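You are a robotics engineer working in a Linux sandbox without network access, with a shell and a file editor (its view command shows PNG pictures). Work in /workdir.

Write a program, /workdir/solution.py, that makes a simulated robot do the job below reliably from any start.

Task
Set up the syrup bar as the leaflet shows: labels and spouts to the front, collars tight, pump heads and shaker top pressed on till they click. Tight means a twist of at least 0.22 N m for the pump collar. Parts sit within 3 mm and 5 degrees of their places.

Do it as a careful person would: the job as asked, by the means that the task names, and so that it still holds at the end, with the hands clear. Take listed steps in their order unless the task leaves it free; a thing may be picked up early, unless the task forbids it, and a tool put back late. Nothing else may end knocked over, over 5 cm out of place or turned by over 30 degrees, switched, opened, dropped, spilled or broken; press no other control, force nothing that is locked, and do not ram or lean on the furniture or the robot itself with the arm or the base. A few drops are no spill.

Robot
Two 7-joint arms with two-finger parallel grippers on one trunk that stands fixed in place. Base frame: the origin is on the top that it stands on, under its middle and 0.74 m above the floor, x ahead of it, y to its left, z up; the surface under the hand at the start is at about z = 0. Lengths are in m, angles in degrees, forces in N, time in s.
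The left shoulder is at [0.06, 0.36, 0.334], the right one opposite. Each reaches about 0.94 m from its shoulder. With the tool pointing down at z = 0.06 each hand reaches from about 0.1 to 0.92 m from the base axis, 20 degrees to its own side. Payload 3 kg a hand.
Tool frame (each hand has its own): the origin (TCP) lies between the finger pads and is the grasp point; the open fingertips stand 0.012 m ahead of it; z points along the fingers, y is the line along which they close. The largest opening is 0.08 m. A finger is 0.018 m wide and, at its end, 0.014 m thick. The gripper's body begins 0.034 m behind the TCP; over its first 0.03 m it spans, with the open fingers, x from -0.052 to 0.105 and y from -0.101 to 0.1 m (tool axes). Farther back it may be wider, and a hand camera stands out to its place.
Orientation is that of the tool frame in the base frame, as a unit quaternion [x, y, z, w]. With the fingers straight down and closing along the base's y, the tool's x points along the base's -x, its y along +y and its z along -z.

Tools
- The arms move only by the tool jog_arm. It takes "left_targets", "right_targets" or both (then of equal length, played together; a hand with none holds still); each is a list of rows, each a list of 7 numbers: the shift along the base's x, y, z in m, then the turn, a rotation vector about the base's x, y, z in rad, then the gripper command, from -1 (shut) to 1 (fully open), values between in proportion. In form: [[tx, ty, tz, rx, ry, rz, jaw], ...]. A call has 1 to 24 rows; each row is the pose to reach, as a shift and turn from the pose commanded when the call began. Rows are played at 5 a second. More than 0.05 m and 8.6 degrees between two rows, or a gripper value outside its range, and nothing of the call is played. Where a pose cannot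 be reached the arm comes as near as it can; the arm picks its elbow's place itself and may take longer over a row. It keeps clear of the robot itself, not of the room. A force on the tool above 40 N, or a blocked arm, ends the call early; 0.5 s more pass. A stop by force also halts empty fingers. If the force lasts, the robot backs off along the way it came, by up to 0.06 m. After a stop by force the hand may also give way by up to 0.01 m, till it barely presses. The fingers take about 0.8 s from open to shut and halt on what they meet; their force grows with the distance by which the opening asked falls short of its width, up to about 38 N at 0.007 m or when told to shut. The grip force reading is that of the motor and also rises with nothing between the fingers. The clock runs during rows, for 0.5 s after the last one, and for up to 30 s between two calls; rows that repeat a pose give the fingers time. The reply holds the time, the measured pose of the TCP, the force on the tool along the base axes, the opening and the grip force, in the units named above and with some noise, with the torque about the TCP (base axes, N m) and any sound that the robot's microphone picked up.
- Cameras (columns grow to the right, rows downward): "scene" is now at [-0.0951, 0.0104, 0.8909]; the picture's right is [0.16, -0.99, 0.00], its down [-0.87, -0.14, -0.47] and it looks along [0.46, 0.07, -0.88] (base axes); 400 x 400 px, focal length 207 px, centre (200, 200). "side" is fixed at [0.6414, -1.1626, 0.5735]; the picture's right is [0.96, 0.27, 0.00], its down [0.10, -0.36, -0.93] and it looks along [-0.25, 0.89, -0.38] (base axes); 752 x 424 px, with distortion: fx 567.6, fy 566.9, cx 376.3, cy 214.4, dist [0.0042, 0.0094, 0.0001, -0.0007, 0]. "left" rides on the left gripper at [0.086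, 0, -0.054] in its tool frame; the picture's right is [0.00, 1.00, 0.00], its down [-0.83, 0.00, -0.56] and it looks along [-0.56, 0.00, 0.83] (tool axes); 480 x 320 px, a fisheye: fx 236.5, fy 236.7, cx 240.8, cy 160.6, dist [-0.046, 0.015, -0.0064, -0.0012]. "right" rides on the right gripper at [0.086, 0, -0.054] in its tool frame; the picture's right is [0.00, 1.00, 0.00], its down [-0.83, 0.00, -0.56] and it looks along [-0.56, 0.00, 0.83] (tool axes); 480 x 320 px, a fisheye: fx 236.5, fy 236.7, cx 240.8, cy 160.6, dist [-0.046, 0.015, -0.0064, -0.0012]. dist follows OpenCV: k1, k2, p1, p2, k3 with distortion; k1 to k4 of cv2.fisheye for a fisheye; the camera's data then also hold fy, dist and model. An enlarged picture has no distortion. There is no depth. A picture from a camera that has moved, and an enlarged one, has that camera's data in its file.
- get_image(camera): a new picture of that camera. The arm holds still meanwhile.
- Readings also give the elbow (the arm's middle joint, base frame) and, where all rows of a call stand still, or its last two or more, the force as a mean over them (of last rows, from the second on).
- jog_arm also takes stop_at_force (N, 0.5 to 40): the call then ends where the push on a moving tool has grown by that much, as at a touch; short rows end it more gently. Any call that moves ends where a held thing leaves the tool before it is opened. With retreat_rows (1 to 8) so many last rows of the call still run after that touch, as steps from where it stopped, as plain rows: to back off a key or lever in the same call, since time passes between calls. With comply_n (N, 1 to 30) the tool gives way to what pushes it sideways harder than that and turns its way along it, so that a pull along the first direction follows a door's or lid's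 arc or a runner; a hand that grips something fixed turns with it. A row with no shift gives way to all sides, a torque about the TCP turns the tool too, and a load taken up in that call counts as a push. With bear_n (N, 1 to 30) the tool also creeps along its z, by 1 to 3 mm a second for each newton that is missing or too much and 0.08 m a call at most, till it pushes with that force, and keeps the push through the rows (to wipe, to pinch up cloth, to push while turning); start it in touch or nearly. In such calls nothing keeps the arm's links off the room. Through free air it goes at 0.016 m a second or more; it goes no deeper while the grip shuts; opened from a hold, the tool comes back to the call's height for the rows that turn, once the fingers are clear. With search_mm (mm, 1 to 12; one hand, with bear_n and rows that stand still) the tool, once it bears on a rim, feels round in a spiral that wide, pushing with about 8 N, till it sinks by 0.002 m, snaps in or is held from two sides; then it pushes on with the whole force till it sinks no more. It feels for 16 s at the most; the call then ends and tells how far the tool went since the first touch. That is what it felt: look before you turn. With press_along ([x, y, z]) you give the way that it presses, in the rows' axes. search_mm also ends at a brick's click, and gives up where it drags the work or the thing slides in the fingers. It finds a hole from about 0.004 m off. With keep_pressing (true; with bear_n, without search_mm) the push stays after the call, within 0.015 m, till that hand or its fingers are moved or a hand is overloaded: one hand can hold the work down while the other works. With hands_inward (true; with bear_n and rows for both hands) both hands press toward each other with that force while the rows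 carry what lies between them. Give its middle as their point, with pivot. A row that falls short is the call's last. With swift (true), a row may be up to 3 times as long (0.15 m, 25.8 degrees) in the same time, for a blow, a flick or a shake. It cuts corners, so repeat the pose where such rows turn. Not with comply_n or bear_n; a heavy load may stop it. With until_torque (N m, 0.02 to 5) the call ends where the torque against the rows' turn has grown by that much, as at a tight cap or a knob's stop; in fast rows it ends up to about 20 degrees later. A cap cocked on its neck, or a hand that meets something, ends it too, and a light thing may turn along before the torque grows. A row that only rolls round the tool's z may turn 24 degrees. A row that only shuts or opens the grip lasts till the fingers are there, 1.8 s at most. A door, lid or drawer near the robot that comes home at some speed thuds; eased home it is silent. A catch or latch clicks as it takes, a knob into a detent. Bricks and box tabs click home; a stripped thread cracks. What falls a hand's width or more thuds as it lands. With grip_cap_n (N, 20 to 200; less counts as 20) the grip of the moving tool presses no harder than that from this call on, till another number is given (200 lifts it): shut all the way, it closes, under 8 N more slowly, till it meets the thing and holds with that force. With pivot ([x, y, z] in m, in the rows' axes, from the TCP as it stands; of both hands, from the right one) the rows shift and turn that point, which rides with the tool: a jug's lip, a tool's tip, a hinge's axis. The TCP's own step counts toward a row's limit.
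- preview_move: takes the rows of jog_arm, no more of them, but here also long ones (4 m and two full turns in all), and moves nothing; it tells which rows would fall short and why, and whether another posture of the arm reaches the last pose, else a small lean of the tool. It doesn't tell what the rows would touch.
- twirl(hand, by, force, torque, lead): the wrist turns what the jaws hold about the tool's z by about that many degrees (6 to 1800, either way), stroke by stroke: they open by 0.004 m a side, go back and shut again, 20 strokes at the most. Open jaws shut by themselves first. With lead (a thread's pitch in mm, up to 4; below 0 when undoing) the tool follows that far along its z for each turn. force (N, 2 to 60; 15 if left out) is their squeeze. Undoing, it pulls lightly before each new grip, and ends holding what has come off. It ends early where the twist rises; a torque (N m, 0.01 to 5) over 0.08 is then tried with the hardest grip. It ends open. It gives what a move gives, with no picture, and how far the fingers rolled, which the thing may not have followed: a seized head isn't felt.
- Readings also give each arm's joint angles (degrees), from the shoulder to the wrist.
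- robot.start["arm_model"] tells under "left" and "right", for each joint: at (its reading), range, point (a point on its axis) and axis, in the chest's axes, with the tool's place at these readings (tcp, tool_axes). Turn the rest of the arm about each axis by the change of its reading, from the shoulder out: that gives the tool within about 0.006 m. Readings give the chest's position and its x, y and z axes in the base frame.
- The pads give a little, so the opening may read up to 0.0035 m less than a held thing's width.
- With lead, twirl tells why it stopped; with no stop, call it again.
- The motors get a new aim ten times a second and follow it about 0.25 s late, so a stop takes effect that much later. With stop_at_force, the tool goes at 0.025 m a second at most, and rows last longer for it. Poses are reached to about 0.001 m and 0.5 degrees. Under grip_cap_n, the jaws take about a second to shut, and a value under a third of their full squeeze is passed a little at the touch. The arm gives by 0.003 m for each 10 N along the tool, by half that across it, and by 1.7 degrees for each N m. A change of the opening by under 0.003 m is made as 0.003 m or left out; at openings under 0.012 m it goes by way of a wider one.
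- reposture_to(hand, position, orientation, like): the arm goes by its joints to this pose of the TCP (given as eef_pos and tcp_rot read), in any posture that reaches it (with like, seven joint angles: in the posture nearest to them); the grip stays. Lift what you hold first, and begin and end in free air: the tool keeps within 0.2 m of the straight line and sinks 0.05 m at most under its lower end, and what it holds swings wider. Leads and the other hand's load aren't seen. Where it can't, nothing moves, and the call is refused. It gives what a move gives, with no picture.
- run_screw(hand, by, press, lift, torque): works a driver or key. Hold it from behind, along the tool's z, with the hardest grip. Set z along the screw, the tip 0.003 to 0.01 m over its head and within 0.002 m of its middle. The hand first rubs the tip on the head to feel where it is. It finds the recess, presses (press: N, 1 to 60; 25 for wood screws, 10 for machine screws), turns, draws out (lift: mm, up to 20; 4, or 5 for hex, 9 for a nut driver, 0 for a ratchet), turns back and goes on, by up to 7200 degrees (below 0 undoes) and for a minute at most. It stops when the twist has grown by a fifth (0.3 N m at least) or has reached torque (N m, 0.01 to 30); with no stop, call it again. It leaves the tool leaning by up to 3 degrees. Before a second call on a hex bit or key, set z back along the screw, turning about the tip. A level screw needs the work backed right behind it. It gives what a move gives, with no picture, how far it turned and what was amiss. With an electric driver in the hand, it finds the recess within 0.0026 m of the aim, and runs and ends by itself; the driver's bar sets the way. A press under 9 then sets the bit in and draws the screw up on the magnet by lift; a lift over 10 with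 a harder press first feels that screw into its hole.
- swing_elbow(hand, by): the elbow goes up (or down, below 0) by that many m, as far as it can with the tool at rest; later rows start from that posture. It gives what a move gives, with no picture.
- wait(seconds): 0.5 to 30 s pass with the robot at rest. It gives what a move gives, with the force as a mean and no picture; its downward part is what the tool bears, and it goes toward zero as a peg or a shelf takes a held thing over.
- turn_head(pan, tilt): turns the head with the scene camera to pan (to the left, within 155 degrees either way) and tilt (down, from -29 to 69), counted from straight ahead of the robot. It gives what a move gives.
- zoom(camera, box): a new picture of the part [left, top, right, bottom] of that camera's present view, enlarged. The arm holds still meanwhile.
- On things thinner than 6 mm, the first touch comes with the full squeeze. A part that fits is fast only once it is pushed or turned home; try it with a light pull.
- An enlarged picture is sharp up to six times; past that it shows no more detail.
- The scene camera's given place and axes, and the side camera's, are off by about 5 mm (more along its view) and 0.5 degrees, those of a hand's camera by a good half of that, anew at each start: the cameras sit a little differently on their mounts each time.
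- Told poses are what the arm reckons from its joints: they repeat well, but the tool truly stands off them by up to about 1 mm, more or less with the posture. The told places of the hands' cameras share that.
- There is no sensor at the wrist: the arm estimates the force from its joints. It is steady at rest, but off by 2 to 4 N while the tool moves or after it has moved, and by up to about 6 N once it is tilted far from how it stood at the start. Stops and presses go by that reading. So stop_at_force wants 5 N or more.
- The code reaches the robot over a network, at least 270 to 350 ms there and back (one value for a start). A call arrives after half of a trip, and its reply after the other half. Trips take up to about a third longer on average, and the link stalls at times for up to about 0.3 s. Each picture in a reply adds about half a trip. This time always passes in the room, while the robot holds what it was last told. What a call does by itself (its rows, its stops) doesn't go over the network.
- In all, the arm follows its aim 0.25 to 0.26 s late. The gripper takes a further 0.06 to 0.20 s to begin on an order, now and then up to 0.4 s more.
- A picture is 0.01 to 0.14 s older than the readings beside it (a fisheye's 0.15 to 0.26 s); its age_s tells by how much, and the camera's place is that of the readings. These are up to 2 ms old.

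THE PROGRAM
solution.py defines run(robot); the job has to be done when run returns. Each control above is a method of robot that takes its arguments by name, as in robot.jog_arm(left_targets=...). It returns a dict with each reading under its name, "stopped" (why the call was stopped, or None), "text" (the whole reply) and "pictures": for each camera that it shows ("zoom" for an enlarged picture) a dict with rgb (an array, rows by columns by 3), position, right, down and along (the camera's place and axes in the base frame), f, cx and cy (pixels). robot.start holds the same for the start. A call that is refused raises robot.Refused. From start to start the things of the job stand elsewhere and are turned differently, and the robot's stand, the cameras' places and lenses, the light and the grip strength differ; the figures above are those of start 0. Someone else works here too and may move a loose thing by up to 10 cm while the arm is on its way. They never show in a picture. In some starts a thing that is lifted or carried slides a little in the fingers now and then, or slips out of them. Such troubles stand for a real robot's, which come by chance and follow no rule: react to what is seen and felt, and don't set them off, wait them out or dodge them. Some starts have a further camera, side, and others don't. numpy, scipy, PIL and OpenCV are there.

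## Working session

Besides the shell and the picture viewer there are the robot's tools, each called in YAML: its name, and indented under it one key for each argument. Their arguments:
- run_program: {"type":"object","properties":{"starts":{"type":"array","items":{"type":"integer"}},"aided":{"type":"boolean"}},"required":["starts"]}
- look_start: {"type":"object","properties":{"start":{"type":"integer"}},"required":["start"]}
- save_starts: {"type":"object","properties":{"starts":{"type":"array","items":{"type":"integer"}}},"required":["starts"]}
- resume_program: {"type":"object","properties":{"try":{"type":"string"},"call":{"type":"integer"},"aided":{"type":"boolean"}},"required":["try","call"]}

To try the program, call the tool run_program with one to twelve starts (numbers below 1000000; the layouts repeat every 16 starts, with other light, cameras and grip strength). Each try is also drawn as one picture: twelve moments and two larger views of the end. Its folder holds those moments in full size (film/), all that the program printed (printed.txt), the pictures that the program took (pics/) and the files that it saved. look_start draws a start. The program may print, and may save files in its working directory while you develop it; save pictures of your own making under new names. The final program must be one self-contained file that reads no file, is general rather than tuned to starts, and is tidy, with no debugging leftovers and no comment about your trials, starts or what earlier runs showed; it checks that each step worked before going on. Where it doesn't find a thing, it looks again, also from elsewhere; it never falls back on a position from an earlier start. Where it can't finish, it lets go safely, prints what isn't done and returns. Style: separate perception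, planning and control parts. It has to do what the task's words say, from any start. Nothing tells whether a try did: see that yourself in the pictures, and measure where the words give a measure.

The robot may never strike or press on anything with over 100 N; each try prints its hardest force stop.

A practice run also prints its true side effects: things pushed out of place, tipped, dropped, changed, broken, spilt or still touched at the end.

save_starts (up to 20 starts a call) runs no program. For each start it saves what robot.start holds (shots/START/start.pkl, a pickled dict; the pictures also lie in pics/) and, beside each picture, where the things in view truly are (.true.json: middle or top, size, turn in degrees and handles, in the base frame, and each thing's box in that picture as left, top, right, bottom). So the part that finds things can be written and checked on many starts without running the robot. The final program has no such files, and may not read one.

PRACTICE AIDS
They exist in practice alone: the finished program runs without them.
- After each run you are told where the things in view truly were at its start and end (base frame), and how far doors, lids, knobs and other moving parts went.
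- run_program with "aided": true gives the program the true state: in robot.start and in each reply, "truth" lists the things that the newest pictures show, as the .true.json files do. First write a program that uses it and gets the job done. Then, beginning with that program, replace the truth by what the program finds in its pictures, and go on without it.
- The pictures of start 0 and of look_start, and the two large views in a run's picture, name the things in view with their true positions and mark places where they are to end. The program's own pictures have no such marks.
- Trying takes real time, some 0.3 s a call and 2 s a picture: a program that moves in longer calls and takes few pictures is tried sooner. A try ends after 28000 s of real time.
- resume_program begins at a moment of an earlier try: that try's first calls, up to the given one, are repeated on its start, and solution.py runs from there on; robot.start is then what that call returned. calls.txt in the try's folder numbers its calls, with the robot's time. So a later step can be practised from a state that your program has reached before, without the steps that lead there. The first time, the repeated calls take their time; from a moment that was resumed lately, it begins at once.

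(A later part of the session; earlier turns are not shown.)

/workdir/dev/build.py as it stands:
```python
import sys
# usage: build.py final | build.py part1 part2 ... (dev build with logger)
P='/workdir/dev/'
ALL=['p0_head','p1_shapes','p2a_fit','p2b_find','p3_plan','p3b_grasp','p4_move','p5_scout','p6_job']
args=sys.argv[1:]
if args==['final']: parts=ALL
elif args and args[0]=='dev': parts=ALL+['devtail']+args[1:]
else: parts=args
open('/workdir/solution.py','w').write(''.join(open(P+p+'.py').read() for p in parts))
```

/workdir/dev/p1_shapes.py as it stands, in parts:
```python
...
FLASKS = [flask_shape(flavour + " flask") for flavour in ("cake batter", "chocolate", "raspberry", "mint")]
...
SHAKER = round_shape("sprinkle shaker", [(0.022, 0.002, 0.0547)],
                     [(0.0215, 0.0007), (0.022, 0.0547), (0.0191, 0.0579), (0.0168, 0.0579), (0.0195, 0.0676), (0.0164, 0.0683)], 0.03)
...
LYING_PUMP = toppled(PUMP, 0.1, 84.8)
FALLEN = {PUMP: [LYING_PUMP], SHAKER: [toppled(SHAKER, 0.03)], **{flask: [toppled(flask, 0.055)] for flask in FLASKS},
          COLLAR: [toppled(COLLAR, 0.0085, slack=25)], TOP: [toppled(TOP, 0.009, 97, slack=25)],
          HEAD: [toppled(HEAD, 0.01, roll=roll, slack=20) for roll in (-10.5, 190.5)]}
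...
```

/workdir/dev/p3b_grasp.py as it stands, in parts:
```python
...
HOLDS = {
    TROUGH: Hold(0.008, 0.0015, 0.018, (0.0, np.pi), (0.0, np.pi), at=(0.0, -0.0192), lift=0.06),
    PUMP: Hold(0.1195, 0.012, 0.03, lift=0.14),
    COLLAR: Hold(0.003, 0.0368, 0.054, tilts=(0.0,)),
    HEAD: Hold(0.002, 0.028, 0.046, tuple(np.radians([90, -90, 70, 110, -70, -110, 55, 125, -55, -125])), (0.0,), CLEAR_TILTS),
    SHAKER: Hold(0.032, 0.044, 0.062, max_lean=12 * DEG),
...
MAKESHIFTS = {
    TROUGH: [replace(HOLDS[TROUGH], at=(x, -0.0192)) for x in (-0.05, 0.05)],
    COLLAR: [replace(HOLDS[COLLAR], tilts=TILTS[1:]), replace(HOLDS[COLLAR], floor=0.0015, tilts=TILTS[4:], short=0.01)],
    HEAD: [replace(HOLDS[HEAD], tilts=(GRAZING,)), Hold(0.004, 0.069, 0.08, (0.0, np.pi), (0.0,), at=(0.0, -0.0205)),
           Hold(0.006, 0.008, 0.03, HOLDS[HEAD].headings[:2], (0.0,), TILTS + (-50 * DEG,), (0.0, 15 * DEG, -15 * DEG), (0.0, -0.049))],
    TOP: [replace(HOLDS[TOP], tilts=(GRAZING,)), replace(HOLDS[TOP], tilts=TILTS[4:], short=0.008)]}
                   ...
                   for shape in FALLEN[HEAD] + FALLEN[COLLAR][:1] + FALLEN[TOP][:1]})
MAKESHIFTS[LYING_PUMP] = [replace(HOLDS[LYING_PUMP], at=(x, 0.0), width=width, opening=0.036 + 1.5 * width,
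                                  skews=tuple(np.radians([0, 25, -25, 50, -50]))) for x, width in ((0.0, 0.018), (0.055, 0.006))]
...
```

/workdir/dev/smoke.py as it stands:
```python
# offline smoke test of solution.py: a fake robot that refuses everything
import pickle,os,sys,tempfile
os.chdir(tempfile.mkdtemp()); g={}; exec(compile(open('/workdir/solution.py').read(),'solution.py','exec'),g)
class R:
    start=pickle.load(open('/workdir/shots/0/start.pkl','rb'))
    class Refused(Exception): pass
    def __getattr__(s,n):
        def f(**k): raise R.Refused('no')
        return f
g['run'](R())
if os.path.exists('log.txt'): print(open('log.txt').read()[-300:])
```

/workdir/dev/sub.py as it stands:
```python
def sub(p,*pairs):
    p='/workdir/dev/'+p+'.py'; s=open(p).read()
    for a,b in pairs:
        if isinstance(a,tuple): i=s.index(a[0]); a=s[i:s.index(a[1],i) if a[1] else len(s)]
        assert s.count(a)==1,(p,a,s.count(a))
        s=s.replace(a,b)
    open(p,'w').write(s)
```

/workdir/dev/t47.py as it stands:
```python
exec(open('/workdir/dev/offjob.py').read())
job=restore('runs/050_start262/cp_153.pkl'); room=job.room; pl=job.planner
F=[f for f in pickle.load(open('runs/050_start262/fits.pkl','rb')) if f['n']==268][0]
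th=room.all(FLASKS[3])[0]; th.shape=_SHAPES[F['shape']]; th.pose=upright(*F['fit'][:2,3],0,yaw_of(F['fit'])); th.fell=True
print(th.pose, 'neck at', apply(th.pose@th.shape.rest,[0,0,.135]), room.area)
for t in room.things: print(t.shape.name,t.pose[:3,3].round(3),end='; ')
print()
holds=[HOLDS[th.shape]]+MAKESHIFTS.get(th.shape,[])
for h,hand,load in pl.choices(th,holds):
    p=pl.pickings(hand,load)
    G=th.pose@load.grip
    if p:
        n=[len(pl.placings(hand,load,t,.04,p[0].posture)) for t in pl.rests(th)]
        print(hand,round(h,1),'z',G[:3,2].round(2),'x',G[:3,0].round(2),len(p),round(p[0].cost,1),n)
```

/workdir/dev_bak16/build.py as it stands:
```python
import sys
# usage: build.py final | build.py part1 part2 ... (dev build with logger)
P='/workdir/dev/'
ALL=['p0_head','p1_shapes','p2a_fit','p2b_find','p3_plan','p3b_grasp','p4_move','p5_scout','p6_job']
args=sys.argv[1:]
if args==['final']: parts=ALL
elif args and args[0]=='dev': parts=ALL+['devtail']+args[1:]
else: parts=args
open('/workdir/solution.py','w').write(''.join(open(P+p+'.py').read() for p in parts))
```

```bash
cd /workdir; export OMP_NUM_THREADS=1 OPENBLAS_NUM_THREADS=1; rm -rf dev_bak17; cp -r dev dev_bak17
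python3 - <<'E'
exec(open('/workdir/dev/sub.py').read())
sub('p3b_grasp',('''MAKESHIFTS[LYING_PUMP] = [replace(''','''MAKESHIFTS.update({shape: [replace(HOLDS[shape], at=(x, HOLDS[shape].at[1])) for x in places]
                   for kind, places in {SHAKER: (0.015,), **dict.fromkeys(FLASKS, (0.0, 0.035))}.items() for shape in FALLEN[kind]})
MAKESHIFTS[LYING_PUMP] = [replace('''))
E
grep -n "FALLEN" dev/p1_shapes.py; sed -n '/^class Fallen/,/^FALLEN/p' dev/p1_shapes.py; python3 dev/build.py dev; python3 dev/smoke.py; time python3 dev/t47.py
```

```text
224:FALLEN = {PUMP: [LYING_PUMP], SHAKER: [toppled(SHAKER, 0.03)], **{flask: [toppled(flask, 0.055)] for flask in FLASKS},
228:    FALLEN[cap].append(overturned(FALLEN[cap][0]))
229:FALLEN[HEAD].append(overturned(toppled(HEAD, 0.01), 18))
class Fallen(Shape):
    """A part as it may lie after a fall. About a quarter turn round its y makes it the shape `righted`, whose
    frame has the pose `rest` in this one's. From a lean of `slack` it rocks the rest of the way by itself."""
    righted: Shape = None
    rest: np.ndarray = None
    slack: float = 0.0

    @property
    def kind(self):
        return self.righted.kind

    @property
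    def risen(self):
        """The pose in which it is let go so as to stand at the origin."""
        T = inverse(self.rest) @ pose(rotation=turn("y", -self.slack))
        return raised(T, -apply(T, self.points)[:, 2].min())

    def edges(self, eye):
        return [placed(rows, self.rest) for rows in self.righted.edges(apply(inverse(self.rest), eye))]


def toppled(shape, middle, lean=90, roll=0, slack=0):
    """The shape fallen toward -x, with what was the height `middle` of its axis above the origin (angles in degrees)."""
    T = pose(rotation=turn("y", -lean * DEG) @ turn("z", roll * DEG))
    rest = shifted(T, -middle * T[:3, 2] * [1, 1, 0] - apply(T, shape.points)[:, 2].min() * UP)
    return Fallen(shape.name, [placed(rows, rest) for rows in shape.creases], moved(shape.opaque, rest), moved(shape.bulk, rest),
                  lid=apply(rest, middle * UP)[2], symmetry=2 * np.pi, righted=shape, rest=rest, slack=slack * DEG)


def overturned(lying, slack=0):
    """A part on its head, from its shape on its side."""
    shape = toppled(lying, lying.lid, 180 - lean_of(lying.rest) / DEG, slack=slack)
    return replace(shape, lid=shape.points[:, 2].max(), symmetry=2 * np.pi * (shape.kind is HEAD))


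FLOOR_Z = 0.016
POCKET_X, POCKET_Y = (-0.152, -0.076, 0.0, 0.076), 0.0255
RING_X, TROUGH_X, TROUGH_Y = 0.152, -0.038, -0.0335


def stand_shape():
    plate = span(0, 0.1948), span(0, 0.0623)
    rim, bed = (span(TROUGH_X, 0.15), span(TROUGH_Y, 0.025)), (span(TROUGH_X, 0.146), span(TROUGH_Y, 0.021))
    creases = rectangle(*plate, FLOOR_Z - 0.0003, 0.005, 0.003) + rectangle(*plate, 0.0003, 0.005, 0.003)
    creases += rectangle(*rim, 0.022, 0.008) + rectangle(*bed, 0.022, 0.008) + rectangle(*bed, FLOOR_Z, 0.008)
    creases += [circle(0.0276, 0.036, 36, RING_X, POCKET_Y), circle(0.0247, 0.036, 36, RING_X, POCKET_Y),
                circle(0.0276, FLOOR_Z, 24, RING_X, POCKET_Y)]
    opaque = [box(*plate, (0.001, FLOOR_Z - 0.001)), cylinder(0.0276, (0.01, 0.036), RING_X, POCKET_Y)] + walls(*rim, (0.01, 0.022), 0.004)
    for x in POCKET_X:
        for half, z, spacing in ((0.031, 0.044, 0.005), (0.028, 0.044, 0.005), (0.031, FLOOR_Z, 0.008), (0.026, FLOOR_Z, 0.008)):
            creases += rectangle(span(x, half), span(POCKET_Y, half), z, spacing)
        opaque += walls(span(x, 0.031), span(POCKET_Y, 0.031), (0.01, 0.044), 0.003)
    bulk = [box(*plate, (0, 0.022)), box((-0.183, 0.107), span(POCKET_Y, 0.031), (0, 0.044)),
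            cylinder(0.028, (0, 0.036), RING_X, POCKET_Y)]
    return Shape("stand", creases, opaque, bulk, lid=FLOOR_Z, symmetry=2 * np.pi)


def flask_shape(name):
    top, foot, core = span(0, 0.0245), span(0, 0.025), span(0, 0.0232)
    creases = rectangle(top, top, 0.103, 0.002, 0.004) + rectangle(foot, foot, 0.001, 0.004, 0.005)
    creases += [circle(0.014, 0.1343, 20), circle(0.0107, 0.134, 14), circle(0.023, 0.1028, 28)]
    barrels = [(0.014, 0.117, 0.134, 0, 0)] + [(0.005, 0.004, 0.098, x, y) for x in span(0, 0.02) for y in span(0, 0.02)]
    opaque = [box(core, core, (0.001, 0.103)), cylinder(0.0135, (0.1, 0.133))]
    return Shape(name, creases, opaque, [box(top, top, (0, 0.103)), cylinder(0.015, (0.1, 0.135))], barrels, 0.103, np.pi / 2)


def round_shape(name, steps, rings, lid):
    """A turned part from its steps (radius, z0, z1) and its visible rings (radius, z)."""
    solids = [cylinder(radius, (z0, z1)) for radius, z0, z1 in steps]
    creases = [circle(radius, z, int(16 + 1800 * radius)) for radius, z in rings]
    return Shape(name, creases, solids, solids, [(*step, 0, 0) for step in steps], lid)


def stacked(lower, upper, height):
    """The shape of one turned part with another on it."""
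    lift = upright(0, 0, height)
    return replace(lower, creases=lower.creases + [rows + [0, 0, height, 0, 0, 0] for rows in upper.creases],
                   opaque=lower.opaque + moved(upper.opaque, lift),
                   barrels=lower.barrels + [np.add(barrel, (0, height, height, 0, 0)) for barrel in upper.barrels])


def head_shape():
    body = round_shape("pump head", [(0.014, 0, 0.0188)],
                       [(0.014, 0.0188), (0.012, 0.0209), (0.014, 0.0137), (0.014, 0.0), (0.0046, 0.0)], 0.02)
    sides, tip, heights = span(0, 0.004), -0.0552, ((0.0192, 0.0163), (0.011, 0.0104))
    spout = [segment((x, -0.014, root), (x, tip, end), 0.0015) for x in sides for root, end in heights]
    spout += [segment((sides[0], tip, z), (sides[1], tip, z), 0.0015) for _, z in heights]
    spout += [segment((x, tip, 0.0104), (x, tip, 0.0163), 0.0015) for x in sides]
    solids = body.bulk + [box(sides, (tip, -0.01), (0.011, 0.0163)),
                          box(sides, (0.0003, 0.045), (-0.004, 0)).moved(pose((0, tip, 0.0163), turn("x", 4 * DEG)))]
    return replace(body, creases=body.creases + spout, opaque=solids, bulk=body.bulk + [box(sides, (tip, -0.01), (0.0105, 0.019))],
                   symmetry=2 * np.pi)


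def top_shape():
    rings = [(0.0231, z) for z in (0.0, 0.0121, 0.014, 0.0161)] + [(0.0215, 0.0177), (0.0207, 0.0)]
    body = round_shape("shaker top", [(0.0232, 0.0, 0.0161)], rings, 0.0177)
    dots = [circle(0.0015, 0.0177, 6, *middle[:2]) for radius, count in ((0, 1), (0.0068, 6), (0.0136, 12))
            for middle in circle(radius, 0, count)]
    solids = body.bulk + [cylinder(0.0213, (0.016, 0.0177))]
    return replace(body, marks=dots, opaque=solids, bulk=solids, symmetry=np.pi / 3)


def trough_shape():
    x, y, inside = span(0, 0.145), span(0, 0.02), (span(0, 0.1424), span(0, 0.0174))
    creases = (rectangle(span(0, 0.1445), span(0, 0.0197), 0.02, 0.002, 0.005) + rectangle(*inside, 0.02, 0.002, 0.004)
               + rectangle(*inside, 0.003, 0.002, 0.004) + rectangle(x, y, 0.001, 0.004, 0.006))
    creases = [rows[::3] if len(rows) > 30 else rows for rows in creases]
    opaque = walls(span(0, 0.1442), span(0, 0.0192), (0, 0.019), 0.0014) + [box(x, y, (0, 0.001))]
    return Shape("drip trough", creases, opaque, walls(x, y, (0, 0.02), 0.0015), lid=0.02, symmetry=np.pi)


def rack_shape():
    x, y = span(0, 0.109), span(0, 0.0217)
    creases = rectangle(x, y, RACK_Z, 0.004) + [circle(0.0136, RACK_Z + 0.0015, 16, hole) for hole in RACK_HOLES]
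    return Shape("rack", creases, [box(x, y, (RACK_Z - 0.012, RACK_Z))], [box(x, span(0, 0.031), (0, RACK_Z))],
                 lid=RACK_Z, symmetry=np.pi)


def leaflet_shape():
    lean = pose(rotation=turn("x", 60 * DEG))
    flat = rectangle(span(0, 0.212), (0, 0.302), 0, 0.008) + rectangle((0.01, 0.196), (0.015, 0.074), 0, 0.003)
    bulk = [box(span(0, 0.214), (0, 0.306), (-0.02, 0)).moved(lean), box(span(0, 0.214), (0.12, 0.2), (0, 0.2))]
    return Shape("leaflet", [placed(rows, lean) for rows in flat], bulk[:1], bulk, symmetry=2 * np.pi)


RACK_Z, RACKED_Z, RACK_HOLES = 0.122, 0.006, (-0.078, -0.026, 0.026, 0.078)
STAND, TROUGH, HEAD, TOP = stand_shape(), trough_shape(), head_shape(), top_shape()
FLASKS = [flask_shape(flavour + " flask") for flavour in ("cake batter", "chocolate", "raspberry", "mint")]
RACK, LEAFLET = rack_shape(), leaflet_shape()
PUMP = round_shape("pump", [(0.003, 0.001, 0.064), (0.009, 0.081, 0.116), (0.0136, 0.116, 0.1175), (0.006, 0.1175, 0.145),
                            (0.004, 0.146, 0.155)],
                   [(0.003, 0.0005), (0.0135, 0.1175), (0.006, 0.1448), (0.004, 0.155), (0.003, 0.156)], 0.1175)
COLLAR = round_shape("pump collar", [(0.0184, 0.0, 0.013)], [(0.0177, 0.0171), (0.0065, 0.0171), (0.0182, 0.0), (0.014, 0.0)], 0.017)
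COLLAR.opaque = COLLAR.bulk = COLLAR.bulk + [cylinder(0.0177, (0.013, 0.0171))]
SHAKER = round_shape("sprinkle shaker", [(0.022, 0.002, 0.0547)],
                     [(0.0215, 0.0007), (0.022, 0.0547), (0.0191, 0.0579), (0.0168, 0.0579), (0.0195, 0.0676), (0.0164, 0.0683)], 0.03)
SHAKER.bulk = SHAKER.bulk + [cylinder(0.0196, (0.054, 0.068))]
# The shaker's neck is clear and hides nothing. Its outline counts twice, as the sprinkles are full of false edges.
SHAKER.barrels = 2 * (SHAKER.barrels + [(0.0195, 0.058, 0.067, 0, 0)])
COLLAR_Z = 0.1035
COLLARED_PUMP = stacked(PUMP, COLLAR, COLLAR_Z)

LYING_PUMP = toppled(PUMP, 0.1, 84.8)
FALLEN = {PUMP: [LYING_PUMP], SHAKER: [toppled(SHAKER, 0.03)], **{flask: [toppled(flask, 0.055)] for flask in FLASKS},
Stopped: the table could not be surveyed.
Not done, or not confirmed: drip trough, cake batter flask, chocolate flask, raspberry flask, mint flask, pump of the cake batter flask, pump of the chocolate flask, pump of the raspberry flask, pump of the mint flask, collar of the cake batter flask, collar of the chocolate flask, collar of the raspberry flask, collar of the mint flask, head of the cake batter flask, head of the chocolate flask, head of the raspberry flask, head of the mint flask, sprinkle shaker, shaker top.
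f the mint flask, collar of the cake batter flask, collar of the chocolate flask, collar of the raspberry flask, collar of the mint flask, head of the cake batter flask, head of the chocolate flask, head of the raspberry flask, head of the mint flask, sprinkle shaker, shaker top.
REAL 0 cpu 1 MB 97

[[ 1.    -0.004  0.     0.432]
 [ 0.004  1.     0.     0.261]
 [ 0.     0.     1.     0.   ]
 [ 0.     0.     0.     1.   ]] neck at [0.352 0.26  0.025] [[-0.02   0.784]
 [-0.85   0.612]]
stand [ 0.368 -0.012  0.   ]; leaflet [ 0.565 -0.125  0.   ]; rack [ 0.452 -0.426  0.   ]; pump [ 0.489 -0.495  0.006]; pump [ 0.464 -0.449  0.006]; pump [ 0.44  -0.403  0.006]; pump [ 0.415 -0.357  0.006]; cake batter flask [0.386 0.142 0.016]; chocolate flask [0.389 0.066 0.016]; raspberry flask [ 0.393 -0.01   0.016]; mint flask [0.432 0.261 0.   ]; sprinkle shaker [0.338 0.332 0.   ]; drip trough [0.331 0.025 0.016]; pump collar [ 0.134 -0.215  0.   ]; pump collar [ 0.221 -0.341  0.   ]; pump head [ 0.311 -0.249  0.   ]; pump head [ 0.329 -0.361  0.   ]; pump head [0.271 0.224 0.   ]; pump head [0.174 0.227 0.   ]; shaker top [ 0.244 -0.183  0.   ]; pump collar [ 0.207 -0.502  0.   ]; pump collar [ 0.228 -0.414  0.   ]; 
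left 1.5 z [ 0.  0. -1.] x [-1. -0. -0.] 2 2.7 [0, 0, 0, 0, 0, 6, 6, 8]
left 1.5 z [-0. -0. -1.] x [ 1.  0. -0.] 2 3.1 [0, 0, 0, 0, 0, 6, 6, 8]
left 1.5 z [ 0.  0. -1.] x [-1. -0. -0.] 2 1.4 [0, 0, 0, 0, 0, 6, 6, 8]
left 1.5 z [-0. -0. -1.] x [ 1.  0. -0.] 2 1.7 [0, 0, 0, 0, 0, 6, 6, 8]
right 2.3 z [ 0.  0. -1.] x [-1. -0. -0.] 2 3.1 [0, 0, 0, 0, 0, 6, 0, 0]
right 2.3 z [-0. -0. -1.] x [ 1.  0. -0.] 2 3.5 [0, 0, 0, 0, 0, 6, 0, 0]
right 2.3 z [ 0.  0. -1.] x [-1. -0. -0.] 2 2.0 [0, 0, 0, 0, 0, 0, 0, 0]
right 2.3 z [-0. -0. -1.] x [ 1.  0. -0.] 2 2.3 [0, 0, 0, 0, 0, 0, 0, 0]
left 2.5 z [-0.26 -0.   -0.97] x [ 0.97  0.   -0.26] 2 1.7 [0, 0, 0, 0, 0, 6, 6, 8]
left 2.5 z [-0.26 -0.   -0.97] x [-0.97 -0.    0.26] 2 1.2 [0, 0, 0, 0, 0, 6, 6, 8]
left 2.5 z [-0.26 -0.   -0.97] x [ 0.97  0.   -0.26] 2 1.7 [0, 0, 0, 0, 0, 6, 6, 8]
left 2.5 z [-0.26 -0.   -0.97] x [-0.97 -0.    0.26] 2 1.2 [0, 0, 0, 0, 0, 6, 6, 8]
left 2.5 z [ 0.26  0.   -0.97] x [0.97 0.   0.26] 2 3.8 [0, 0, 0, 0, 0, 6, 6, 8]
left 3.2 z [-0.42 -0.   -0.91] x [ 0.91  0.   -0.42] 2 1.7 [0, 0, 0, 0, 0, 6, 6, 8]
left 3.2 z [-0.42 -0.   -0.91] x [ 0.91  0.   -0.42] 2 1.7 [0, 0, 0, 0, 0, 4, 6, 6]
right 3.3 z [-0.26 -0.   -0.97] x [ 0.97  0.   -0.26] 2 1.9 [0, 0, 0, 0, 0, 0, 0, 0]
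right 3.3 z [-0.26 -0.   -0.97] x [-0.97 -0.    0.26] 2 1.5 [0, 0, 0, 0, 0, 0, 0, 0]
right 3.3 z [-0.26 -0.   -0.97] x [ 0.97  0.   -0.26] 2 2.1 [0, 0, 0, 0, 0, 0, 0, 0]
right 3.3 z [-0.26 -0.   -0.97] x [-0.97 -0.    0.26] 2 1.7 [0, 0, 0, 0, 0, 0, 0, 0]
right 3.3 z [ 0.26  0.   -0.97] x [0.97 0.   0.26] 2 3.4 [0, 0, 0, 0, 0, 6, 0, 0]
left 3.6 z [-0.5  -0.   -0.87] x [ 0.87  0.   -0.5 ] 2 1.8 [0, 0, 0, 0, 0, 6, 6, 8]
left 3.6 z [-0.5  -0.   -0.87] x [ 0.87  0.   -0.5 ] 2 1.7 [0, 0, 0, 0, 0, 4, 6, 4]
left 3.6 z [-0.5  -0.   -0.87] x [-0.87 -0.    0.5 ] 2 1.2 [0, 0, 0, 0, 0, 4, 6, 4]
right 4.0 z [-0.42 -0.   -0.91] x [ 0.91  0.   -0.42] 2 2.5 [0, 0, 0, 0, 0, 0, 0, 0]
left 4.6 z [-0.71 -0.   -0.71] x [-0.71 -0.    0.71] 2 2.0 [0, 0, 0, 0, 0, 2, 2, 2]
real	0m14.375s
user	0m13.805s
sys	0m0.366s
```

run_program:
  starts: [262,266,267,268,269,270,271,272]
  aided: true

```text
start 262: the program ran to its end; ended at 1523 s after 612 calls; force stops 0; side effects: none; picture: runs/051_start262/film.png
truly, at the start (base frame, m): syrup stand middle [0.367, -0.011, 0.022], turned -87.0 degrees; drip trough middle [0.174, -0.002, 0.01], turned 54.0 degrees; cake batter syrup flask middle [0.355, 0.255, 0.068], turned -160.0 degrees; pump middle [0.416, -0.355, 0.084], turned -62.0 degrees; chocolate syrup flask middle [0.583, 0.41, 0.068], turned -24.0 degrees; pump middle [0.441, -0.401, 0.084], turned -62.0 degrees; raspberry syrup flask middle [0.489, 0.021, 0.068], turned 53.0 degrees; pump middle [0.465, -0.447, 0.084], turned -62.0 degrees; mint syrup flask middle [0.513, 0.26, 0.068], turned -8.0 degrees; pump middle [0.49, -0.493, 0.084], turned -62.0 degrees; sprinkle shaker middle [0.346, 0.335, 0.034], turned -76.0 degrees; pump collar middle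 [0.136, -0.214, 0.009], turned 123.0 degrees; pump head middle [0.311, -0.269, 0.011], turned -3.0 degrees; pump collar middle [0.223, -0.34, 0.009], turned -136.0 degrees; pump head middle [0.328, -0.381, 0.011], turned -6.0 degrees; pump collar middle [0.227, -0.413, 0.009], turned -62.0 degrees
truly, at the end (base frame, m): syrup stand middle [0.367, -0.011, 0.022], turned -87.0 degrees; drip trough middle [0.332, 0.026, 0.026], turned 93.0 degrees; cake batter syrup flask middle [0.384, 0.142, 0.084], turned -88.0 degrees; pump middle [0.385, 0.142, 0.113], turned -148.0 degrees; chocolate syrup flask middle [0.388, 0.066, 0.084], turned -87.0 degrees; pump middle [0.388, 0.066, 0.113], turned -26.0 degrees; raspberry syrup flask middle [0.393, -0.01, 0.084], turned -88.0 degrees; pump middle [0.393, -0.011, 0.113], turned -28.0 degrees; mint syrup flask middle [0.396, -0.085, 0.084], turned -87.0 degrees; pump middle [0.397, -0.085, 0.113], turned -45.0 degrees; sprinkle shaker middle [0.399, -0.162, 0.05], turned -103.0 degrees; pump collar middle [0.384, 0.142, 0.147], turned 109.0 degrees; pump head middle [0.373, -0.012, 0.191], turned -87.0 degrees; pump collar middle [0.388, 0.066, 0.147], turned -118.0 degrees; pump head middle [0.376, -0.086, 0.191], turned -87.0 degrees; pump collar middle [0.393, -0.01, 0.147], turned -130.0 degrees
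The syrup bar is set up.

start 266: the program ran to its end; ended at 1480 s after 593 calls; force stops 0; side effects: none; picture: runs/051_start266/film.png
truly, at the start (base frame, m): syrup stand middle [0.458, 0.037, 0.022], turned -92.0 degrees; drip trough middle [0.259, 0.094, 0.01], turned -105.0 degrees; cake batter syrup flask middle [0.512, 0.362, 0.068], turned 174.0 degrees; pump middle [0.532, -0.244, 0.084], turned -119.0 degrees; chocolate syrup flask middle [0.079, 0.177, 0.068], turned -5.0 degrees; pump middle [0.507, -0.29, 0.084], turned -119.0 degrees; raspberry syrup flask middle [0.231, 0.532, 0.068], turned -90.0 degrees; pump middle [0.482, -0.335, 0.084], turned -119.0 degrees; mint syrup flask middle [0.416, 0.416, 0.068], turned -146.0 degrees; pump middle [0.456, -0.381, 0.084], turned -119.0 degrees; sprinkle shaker middle [0.447, 0.499, 0.034], turned 43.0 degrees; pump collar middle [0.25, -0.192, 0.009], turned -105.0 degrees; pump head middle [0.335, -0.135, 0.011], turned -3.0 degrees; pump collar middle [0.16, -0.136, 0.009], turned -84.0 degrees; pump head middle [0.33, -0.265, 0.011], turned 8.0 degrees; pump collar middle [0.121, -0.248, 0.009], turned 109.0 degrees
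truly, at the end (base frame, m): syrup stand middle [0.458, 0.037, 0.022], turned -92.0 degrees; drip trough middle [0.426, 0.076, 0.026], turned -93.0 degrees; cake batter syrup flask middle [0.49, 0.188, 0.084], turned -91.0 degrees; pump middle [0.489, 0.188, 0.113], turned -91.0 degrees; chocolate syrup flask middle [0.487, 0.113, 0.084], turned -92.0 degrees; pump middle [0.487, 0.112, 0.113], turned -91.0 degrees; raspberry syrup flask middle [0.484, 0.036, 0.084], turned -93.0 degrees; pump middle [0.484, 0.036, 0.113], turned -93.0 degrees; mint syrup flask middle [0.48, -0.039, 0.084], turned -93.0 degrees; pump middle [0.479, -0.039, 0.113], turned -63.0 degrees; sprinkle shaker middle [0.477, -0.115, 0.05], turned 11.0 degrees; pump collar middle [0.49, 0.188, 0.147], turned -61.0 degrees; pump head middle [0.467, 0.113, 0.191], turned -92.0 degrees; pump collar middle [0.487, 0.113, 0.147], turned -39.0 degrees; pump head middle [0.463, 0.037, 0.191], turned -92.0 degrees; pump collar middle [0.48, -0.039, 0.147], turned 127.0 degrees
The syrup bar is set up.

start 267: the program ran to its end; ended at 1435 s after 609 calls; force stops 0; side effects: none; picture: runs/051_start267/film.png
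truly, at the start (base frame, m): syrup stand middle [0.397, -0.128, 0.022], turned -90.0 degrees; drip trough middle [0.213, -0.107, 0.01], turned -85.0 degrees; cake batter syrup flask middle [0.448, 0.121, 0.068], turned 172.0 degrees; pump middle [0.47, -0.422, 0.084], turned -88.0 degrees; chocolate syrup flask middle [0.498, 0.208, 0.068], turned -7.0 degrees; pump middle [0.473, -0.474, 0.084], turned -88.0 degrees; raspberry syrup flask middle [0.044, 0.152, 0.068], turned 91.0 degrees; pump middle [0.475, -0.526, 0.084], turned -88.0 degrees; mint syrup flask middle [0.122, -0.082, 0.068], turned 25.0 degrees; pump middle [0.477, -0.578, 0.084], turned -88.0 degrees; sprinkle shaker middle [0.337, 0.173, 0.034], turned -111.0 degrees; pump collar middle [0.217, -0.366, 0.009], turned -93.0 degrees; pump head middle [0.381, -0.379, 0.011], turned -10.0 degrees; pump collar middle [0.316, -0.378, 0.009], turned -162.0 degrees; pump head middle [0.328, -0.512, 0.011], turned 85.0 degrees; pump collar middle [0.226, -0.482, 0.009], turned -87.0 degrees
truly, at the end (base frame, m): syrup stand middle [0.397, -0.128, 0.022], turned -90.0 degrees; drip trough middle [0.365, -0.09, 0.026], turned 90.0 degrees; cake batter syrup flask middle [0.423, 0.023, 0.084], turned -89.0 degrees; pump middle [0.423, 0.023, 0.113], turned -60.0 degrees; chocolate syrup flask middle [0.423, -0.052, 0.084], turned -91.0 degrees; pump middle [0.424, -0.052, 0.113], turned -31.0 degrees; raspberry syrup flask middle [0.423, -0.128, 0.084], turned -91.0 degrees; pump middle [0.423, -0.129, 0.113], turned -32.0 degrees; mint syrup flask middle [0.422, -0.204, 0.084], turned -91.0 degrees; pump middle [0.422, -0.204, 0.113], turned -40.0 degrees; sprinkle shaker middle [0.423, -0.28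, 0.05], turned -171.0 degrees; pump collar middle [0.423, -0.128, 0.147], turned -134.0 degrees; pump head middle [0.403, -0.052, 0.191], turned -90.0 degrees; pump collar middle [0.423, 0.023, 0.147], turned -116.0 degrees; pump head middle [0.402, -0.128, 0.191], turned -91.0 degrees; pump collar middle [0.422, -0.204, 0.147], turned 105.0 degrees
The syrup bar is set up.

start 268: the program ran to its end; ended at 1367 s after 571 calls; force stops 0; side effects: none; picture: runs/051_start268/film.png
truly, at the start (base frame, m): syrup stand middle [0.39, -0.14, 0.022], turned -90.0 degrees; drip trough middle [0.175, -0.146, 0.01], turned 44.0 degrees; cake batter syrup flask middle [0.547, 0.181, 0.068], turned 68.0 degrees; pump middle [0.505, -0.444, 0.084], turned -95.0 degrees; chocolate syrup flask middle [0.436, 0.274, 0.068], turned -55.0 degrees; pump middle [0.501, -0.496, 0.084], turned -95.0 degrees; raspberry syrup flask middle [0.505, -0.106, 0.068], turned 75.0 degrees; pump middle [0.496, -0.548, 0.084], turned -95.0 degrees; mint syrup flask middle [0.443, 0.139, 0.068], turned 55.0 degrees; pump middle [0.492, -0.599, 0.084], turned -95.0 degrees; sprinkle shaker middle [0.275, 0.286, 0.034], turned -85.0 degrees; pump collar middle [0.274, -0.32, 0.009], turned -93.0 degrees; pump head middle [0.413, -0.393, 0.011], turned 10.0 degrees; pump collar middle [0.27, -0.397, 0.009], turned -84.0 degrees; pump head middle [0.313, -0.476, 0.011], turned -2.0 degrees; pump collar middle [0.185, -0.504, 0.009], turned -89.0 degrees
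truly, at the end (base frame, m): syrup stand middle [0.39, -0.14, 0.022], turned -90.0 degrees; drip trough middle [0.357, -0.103, 0.026], turned 90.0 degrees; cake batter syrup flask middle [0.416, 0.012, 0.084], turned -90.0 degrees; pump middle [0.415, 0.012, 0.113], turned -59.0 degrees; chocolate syrup flask middle [0.415, -0.064, 0.084], turned -91.0 degrees; pump middle [0.415, -0.063, 0.113], turned -62.0 degrees; raspberry syrup flask middle [0.415, -0.14, 0.084], turned -89.0 degrees; pump middle [0.416, -0.139, 0.113], turned -28.0 degrees; mint syrup flask middle [0.415, -0.216, 0.084], turned -89.0 degrees; pump middle [0.415, -0.216, 0.113], turned -28.0 degrees; sprinkle shaker middle [0.416, -0.292, 0.05], turned -85.0 degrees; pump collar middle [0.416, 0.012, 0.147], turned -36.0 degrees; pump head middle [0.394, -0.063, 0.191], turned -90.0 degrees; pump collar middle [0.415, -0.064, 0.147], turned -9.0 degrees; pump head middle [0.395, -0.139, 0.191], turned -90.0 degrees; pump collar middle [0.415, -0.216, 0.147], turned -39.0 degrees
The syrup bar is set up.

start 269: the program ran to its end; ended at 1604 s after 692 calls; force stops 0; side effects: none; picture: runs/051_start269/film.png
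truly, at the start (base frame, m): syrup stand middle [0.384, -0.144, 0.022], turned -90.0 degrees; drip trough middle [0.244, -0.102, 0.01], turned 84.0 degrees; cake batter syrup flask middle [0.426, 0.194, 0.068], turned -33.0 degrees; pump middle [0.438, -0.415, 0.084], turned -88.0 degrees; chocolate syrup flask middle [0.052, 0.162, 0.068], turned 31.0 degrees; pump middle [0.44, -0.467, 0.084], turned -88.0 degrees; raspberry syrup flask middle [0.519, 0.207, 0.068], turned -117.0 degrees; pump middle [0.442, -0.519, 0.084], turned -88.0 degrees; mint syrup flask middle [0.502, -0.087, 0.068], turned -129.0 degrees; pump middle [0.444, -0.571, 0.084], turned -88.0 degrees; sprinkle shaker middle [0.406, 0.3, 0.034], turned -60.0 degrees; pump collar middle [0.225, -0.385, 0.009], turned -102.0 degrees; pump head middle [0.346, -0.401, 0.011], turned -26.0 degrees; pump collar middle [0.162, -0.431, 0.009], turned -101.0 degrees; pump head middle [0.334, -0.495, 0.011], turned -4.0 degrees; pump collar middle [0.232, -0.477, 0.009], turned -113.0 degrees
truly, at the end (base frame, m): syrup stand middle [0.384, -0.144, 0.022], turned -90.0 degrees; drip trough middle [0.351, -0.106, 0.026], turned 90.0 degrees; cake batter syrup flask middle [0.409, 0.009, 0.084], turned -89.0 degrees; pump middle [0.409, 0.009, 0.113], turned -60.0 degrees; chocolate syrup flask middle [0.409, -0.068, 0.084], turned -89.0 degrees; pump middle [0.409, -0.068, 0.113], turned -28.0 degrees; raspberry syrup flask middle [0.41, -0.144, 0.084], turned -89.0 degrees; pump middle [0.409, -0.144, 0.113], turned -28.0 degrees; mint syrup flask middle [0.41, -0.219, 0.084], turned -90.0 degrees; pump middle [0.41, -0.219, 0.113], turned -59.0 degrees; sprinkle shaker middle [0.411, -0.296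, 0.05], turned -89.0 degrees; pump collar middle [0.409, 0.009, 0.147], turned -146.0 degrees; pump head middle [0.388, -0.069, 0.191], turned -88.0 degrees; pump collar middle [0.41, -0.219, 0.147], turned 68.0 degrees; pump head middle [0.389, -0.144, 0.191], turned -90.0 degrees; pump collar middle [0.409, -0.068, 0.147], turned 25.0 degrees
The syrup bar is set up.

start 270: the program ran to its end; ended at 1576 s after 605 calls; force stops 0; side effects: none; picture: runs/051_start270/film.png
truly, at the start (base frame, m): syrup stand middle [0.378, -0.076, 0.022], turned -90.0 degrees; drip trough middle [0.251, -0.058, 0.01], turned -88.0 degrees; cake batter syrup flask middle [0.495, -0.035, 0.068], turned 30.0 degrees; pump middle [0.443, -0.345, 0.084], turned -96.0 degrees; chocolate syrup flask middle [0.492, 0.285, 0.068], turned 163.0 degrees; pump middle [0.437, -0.397, 0.084], turned -96.0 degrees; raspberry syrup flask middle [0.432, 0.184, 0.068], turned 113.0 degrees; pump middle [0.431, -0.449, 0.084], turned -96.0 degrees; mint syrup flask middle [0.165, 0.008, 0.068], turned -1.0 degrees; pump middle [0.426, -0.5, 0.084], turned -96.0 degrees; sprinkle shaker middle [0.332, 0.301, 0.034], turned -86.0 degrees; pump collar middle [0.275, -0.254, 0.009], turned -105.0 degrees; pump head middle [0.334, -0.321, 0.011], turned 1.0 degrees; pump collar middle [0.272, -0.408, 0.009], turned -68.0 degrees; pump head middle [0.204, -0.398, 0.011], turned -7.0 degrees; pump collar middle [0.234, -0.495, 0.009], turned -83.0 degrees
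truly, at the end (base frame, m): syrup stand middle [0.378, -0.075, 0.022], turned -90.0 degrees; drip trough middle [0.346, -0.037, 0.026], turned -90.0 degrees; cake batter syrup flask middle [0.405, 0.077, 0.084], turned -89.0 degrees; pump middle [0.404, 0.077, 0.113], turned -88.0 degrees; chocolate syrup flask middle [0.405, 0.001, 0.084], turned -90.0 degrees; pump middle [0.405, 0.001, 0.113], turned -64.0 degrees; raspberry syrup flask middle [0.404, -0.075, 0.084], turned -92.0 degrees; pump middle [0.404, -0.076, 0.113], turned -60.0 degrees; mint syrup flask middle [0.404, -0.151, 0.084], turned -90.0 degrees; pump middle [0.404, -0.151, 0.113], turned -60.0 degrees; sprinkle shaker middle [0.469, 0.115, 0.022], turned -159.0 degrees; pump collar middle [0.405, 0.077, 0.147], turned -27.0 degrees; pump head middle [0.384, 0.0, 0.191], turned -88.0 degrees; pump collar middle [0.404, -0.075, 0.147], turned -136.0 degrees; pump head middle [0.383, -0.15, 0.191], turned -90.0 degrees; pump collar middle [0.404, -0.151, 0.147], turned 27.0 degrees
Stopped: the sprinkle shaker could not be fitted.
Not done, or not confirmed: sprinkle shaker, shaker top.

start 271: the program ran to its end; ended at 1361 s after 542 calls; force stops 0; side effects: none; picture: runs/051_start271/film.png
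truly, at the start (base frame, m): syrup stand middle [0.407, 0.092, 0.022], turned -82.0 degrees; drip trough middle [0.275, 0.081, 0.01], turned -93.0 degrees; cake batter syrup flask middle [0.62, 0.497, 0.068], turned 163.0 degrees; pump middle [0.528, -0.222, 0.084], turned -87.0 degrees; chocolate syrup flask middle [0.145, 0.198, 0.068], turned 92.0 degrees; pump middle [0.53, -0.273, 0.084], turned -87.0 degrees; raspberry syrup flask middle [0.354, 0.567, 0.068], turned -9.0 degrees; pump middle [0.532, -0.325, 0.084], turned -87.0 degrees; mint syrup flask middle [0.461, 0.391, 0.068], turned 84.0 degrees; pump middle [0.535, -0.377, 0.084], turned -87.0 degrees; sprinkle shaker middle [0.341, 0.388, 0.034], turned -135.0 degrees; pump collar middle [0.245, -0.128, 0.009], turned -78.0 degrees; pump head middle [0.345, -0.184, 0.011], turned 6.0 degrees; pump collar middle [0.247, -0.202, 0.009], turned -101.0 degrees; pump head middle [0.435, -0.285, 0.011], turned -47.0 degrees; pump collar middle [0.185, -0.278, 0.009], turned -93.0 degrees
truly, at the end (base frame, m): syrup stand middle [0.407, 0.093, 0.022], turned -82.0 degrees; drip trough middle [0.369, 0.125, 0.026], turned -82.0 degrees; cake batter syrup flask middle [0.41, 0.246, 0.084], turned -82.0 degrees; pump middle [0.409, 0.246, 0.113], turned 38.0 degrees; chocolate syrup flask middle [0.42, 0.171, 0.084], turned -82.0 degrees; pump middle [0.42, 0.171, 0.113], turned -21.0 degrees; raspberry syrup flask middle [0.431, 0.097, 0.084], turned -83.0 degrees; pump middle [0.431, 0.097, 0.113], turned -52.0 degrees; mint syrup flask middle [0.443, 0.021, 0.084], turned -81.0 degrees; pump middle [0.443, 0.021, 0.113], turned 5.0 degrees; sprinkle shaker middle [0.453, -0.054, 0.05], turned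 173.0 degrees; pump collar middle [0.41, 0.246, 0.147], turned -52.0 degrees; pump head middle [0.4, 0.168, 0.191], turned -82.0 degrees; pump collar middle [0.42, 0.171, 0.147], turned 15.0 degrees; pump head middle [0.411, 0.093, 0.191], turned -81.0 degrees; pump collar middle [0.443, 0.021, 0.147], turned 85.0 degrees
The syrup bar is set up.

start 272: the program ran to its end; ended at 1331 s after 572 calls; force stops 0; side effects: none; picture: runs/051_start272/film.png
truly, at the start (base frame, m): syrup stand middle [0.432, 0.036, 0.022], turned -90.0 degrees; drip trough middle [0.323, 0.05, 0.01], turned -90.0 degrees; cake batter syrup flask middle [0.605, 0.294, 0.068], turned 87.0 degrees; pump middle [0.488, -0.253, 0.084], turned -92.0 degrees; chocolate syrup flask middle [0.335, 0.304, 0.068], turned 155.0 degrees; pump middle [0.487, -0.305, 0.084], turned -92.0 degrees; raspberry syrup flask middle [0.313, 0.541, 0.068], turned 54.0 degrees; pump middle [0.485, -0.357, 0.084], turned -92.0 degrees; mint syrup flask middle [0.101, 0.201, 0.068], turned -18.0 degrees; pump middle [0.483, -0.409, 0.084], turned -92.0 degrees; sprinkle shaker middle [0.417, 0.443, 0.034], turned -180.0 degrees; pump collar middle [0.208, -0.178, 0.009], turned -122.0 degrees; pump head middle [0.353, -0.217, 0.011], turned -10.0 degrees; pump collar middle [0.259, -0.303, 0.009], turned -68.0 degrees; pump head middle [0.384, -0.378, 0.011], turned 140.0 degrees; pump collar middle [0.179, -0.299, 0.009], turned -75.0 degrees
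truly, at the end (base frame, m): syrup stand middle [0.432, 0.036, 0.022], turned -90.0 degrees; drip trough middle [0.398, 0.073, 0.026], turned -90.0 degrees; cake batter syrup flask middle [0.458, 0.188, 0.084], turned -88.0 degrees; pump middle [0.458, 0.188, 0.113], turned -29.0 degrees; chocolate syrup flask middle [0.458, 0.112, 0.084], turned -90.0 degrees; pump middle [0.458, 0.112, 0.113], turned -29.0 degrees; raspberry syrup flask middle [0.458, 0.035, 0.084], turned -90.0 degrees; pump middle [0.458, 0.035, 0.113], turned -59.0 degrees; mint syrup flask middle [0.458, -0.04, 0.084], turned -89.0 degrees; pump middle [0.458, -0.04, 0.113], turned -60.0 degrees; sprinkle shaker middle [0.456, -0.117, 0.05], turned 0.0 degrees; pump collar middle [0.458, 0.188, 0.147], turned -42.0 degrees; pump head middle [0.437, 0.035, 0.191], turned -90.0 degrees; pump collar middle [0.458, 0.112, 0.147], turned 36.0 degrees; pump head middle [0.437, -0.04, 0.191], turned -90.0 degrees; pump collar middle [0.458, 0.035, 0.147], turned -32.0 degrees
The syrup bar is set up.
```

```bash
cd /workdir; export OMP_NUM_THREADS=1 OPENBLAS_NUM_THREADS=1; python3 dev/chk.py 051 2>&1 | cut -c1-200 | head -80; W=170 dev/ctx 051_start270 'sprinkle shaker:' 8 2 | head -120
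```

```text
262 1521s worst 1.7mm 1deg snaps 5 tight 4 thuds 0 spiral 0 | collar of the cake batter flask: the pump collar is not where it was; The syrup bar is set up. 
266 1479s worst 2.0mm 1deg snaps 5 tight 4 thuds 0 spiral 1 | The syrup bar is set up. 
267 1434s worst 1.5mm 1deg snaps 5 tight 4 thuds 0 spiral 1 | drip trough: the hand did not get through: stopped in row 5 (left hand): the held thing left the tool; the commanded pose is now the measu
268 1366s worst 1.5mm 1deg snaps 5 tight 4 thuds 0 spiral 0 | collar of the cake batter flask: the pump collar is not where it was; The syrup bar is set up. 
269 1603s worst 1.5mm 2deg snaps 5 tight 4 thuds 0 spiral 0 | drip trough: the hand did not get through: stopped in row 4 (left hand): the held thing left the tool; the commanded pose is now the measu
270 1575s worst 349.3mm 2deg snaps 4 tight 4 thuds 1 spiral 0 | head of the mint flask: the hand did not get through: stopped in row 3 (right hand): the held thing left the tool; the commanded pose is
271 1360s worst 2.4mm 1deg snaps 5 tight 4 thuds 0 spiral 0 | The syrup bar is set up. 
272 1330s worst 1.8mm 2deg snaps 5 tight 4 thuds 0 spiral 0 | The syrup bar is set up. 
 #562 measure sprinkle shaker 0.5 333 moved [-2.2 1.5 -0.1] -0.1 ERR [ 0.8 -0.3 -0.1] yaw 0.0 tilt 0.0/0
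#563 jog r d=[ -2.2 6.7 -19.3] j=0.55 n=2 p [0.3336 0.2887 0.0943] F [0.2 -2.9 1.1] w 0.0622 0.1 
#564 jog {F10} r d=[ 0. 12.9 -48.3] j=0.55 n=3 p [0.3329 0.3011 0.046] F [0.0 -0.8 0.3] w 0.0622 0.1 
 #565 measure sprinkle shaker 0.46 299 moved [-0.4 0.2 0.1] -0.0 ERR [ 0.5 -0. 0.1] yaw 0.0 tilt 0.0/0
#566 jog r d=[0. 0. 0.] j=-1.00 n=1 p [0.333 0.301 0.0458] F [0.3 -0.8 0.2] w 0.0435 36.9 
 #567 TRUTH new place sprinkle shaker [0.343 0.298 0.034] -100.0 0
#567 jog r d=[ 0. 0. 40.] j=-1.00 n=3 p [0.3328 0.3003 0.0863] F [0.2 -1.8 1.3] w 0.0337 0.0 stopped in row 3: the held thing left the tool; the commanded pose is now the
!! sprinkle shaker: the hand did not get through: stopped in row 3: the held thing left the tool; the commanded pose is now the measured one
#568 jog r d=[0. 0. 0.] j=-1.00 n=1 p [0.3328 0.3003 0.0863] F [0.3 -1.8 1.2] w 0.0 25.6 
#569 jog r d=[ 0. 0.5 -0.4] j=-1.00 n=1 p [0.3328 0.3003 0.0863] F [0.3 -1.9 1.3] w 0.0 25.9 
```

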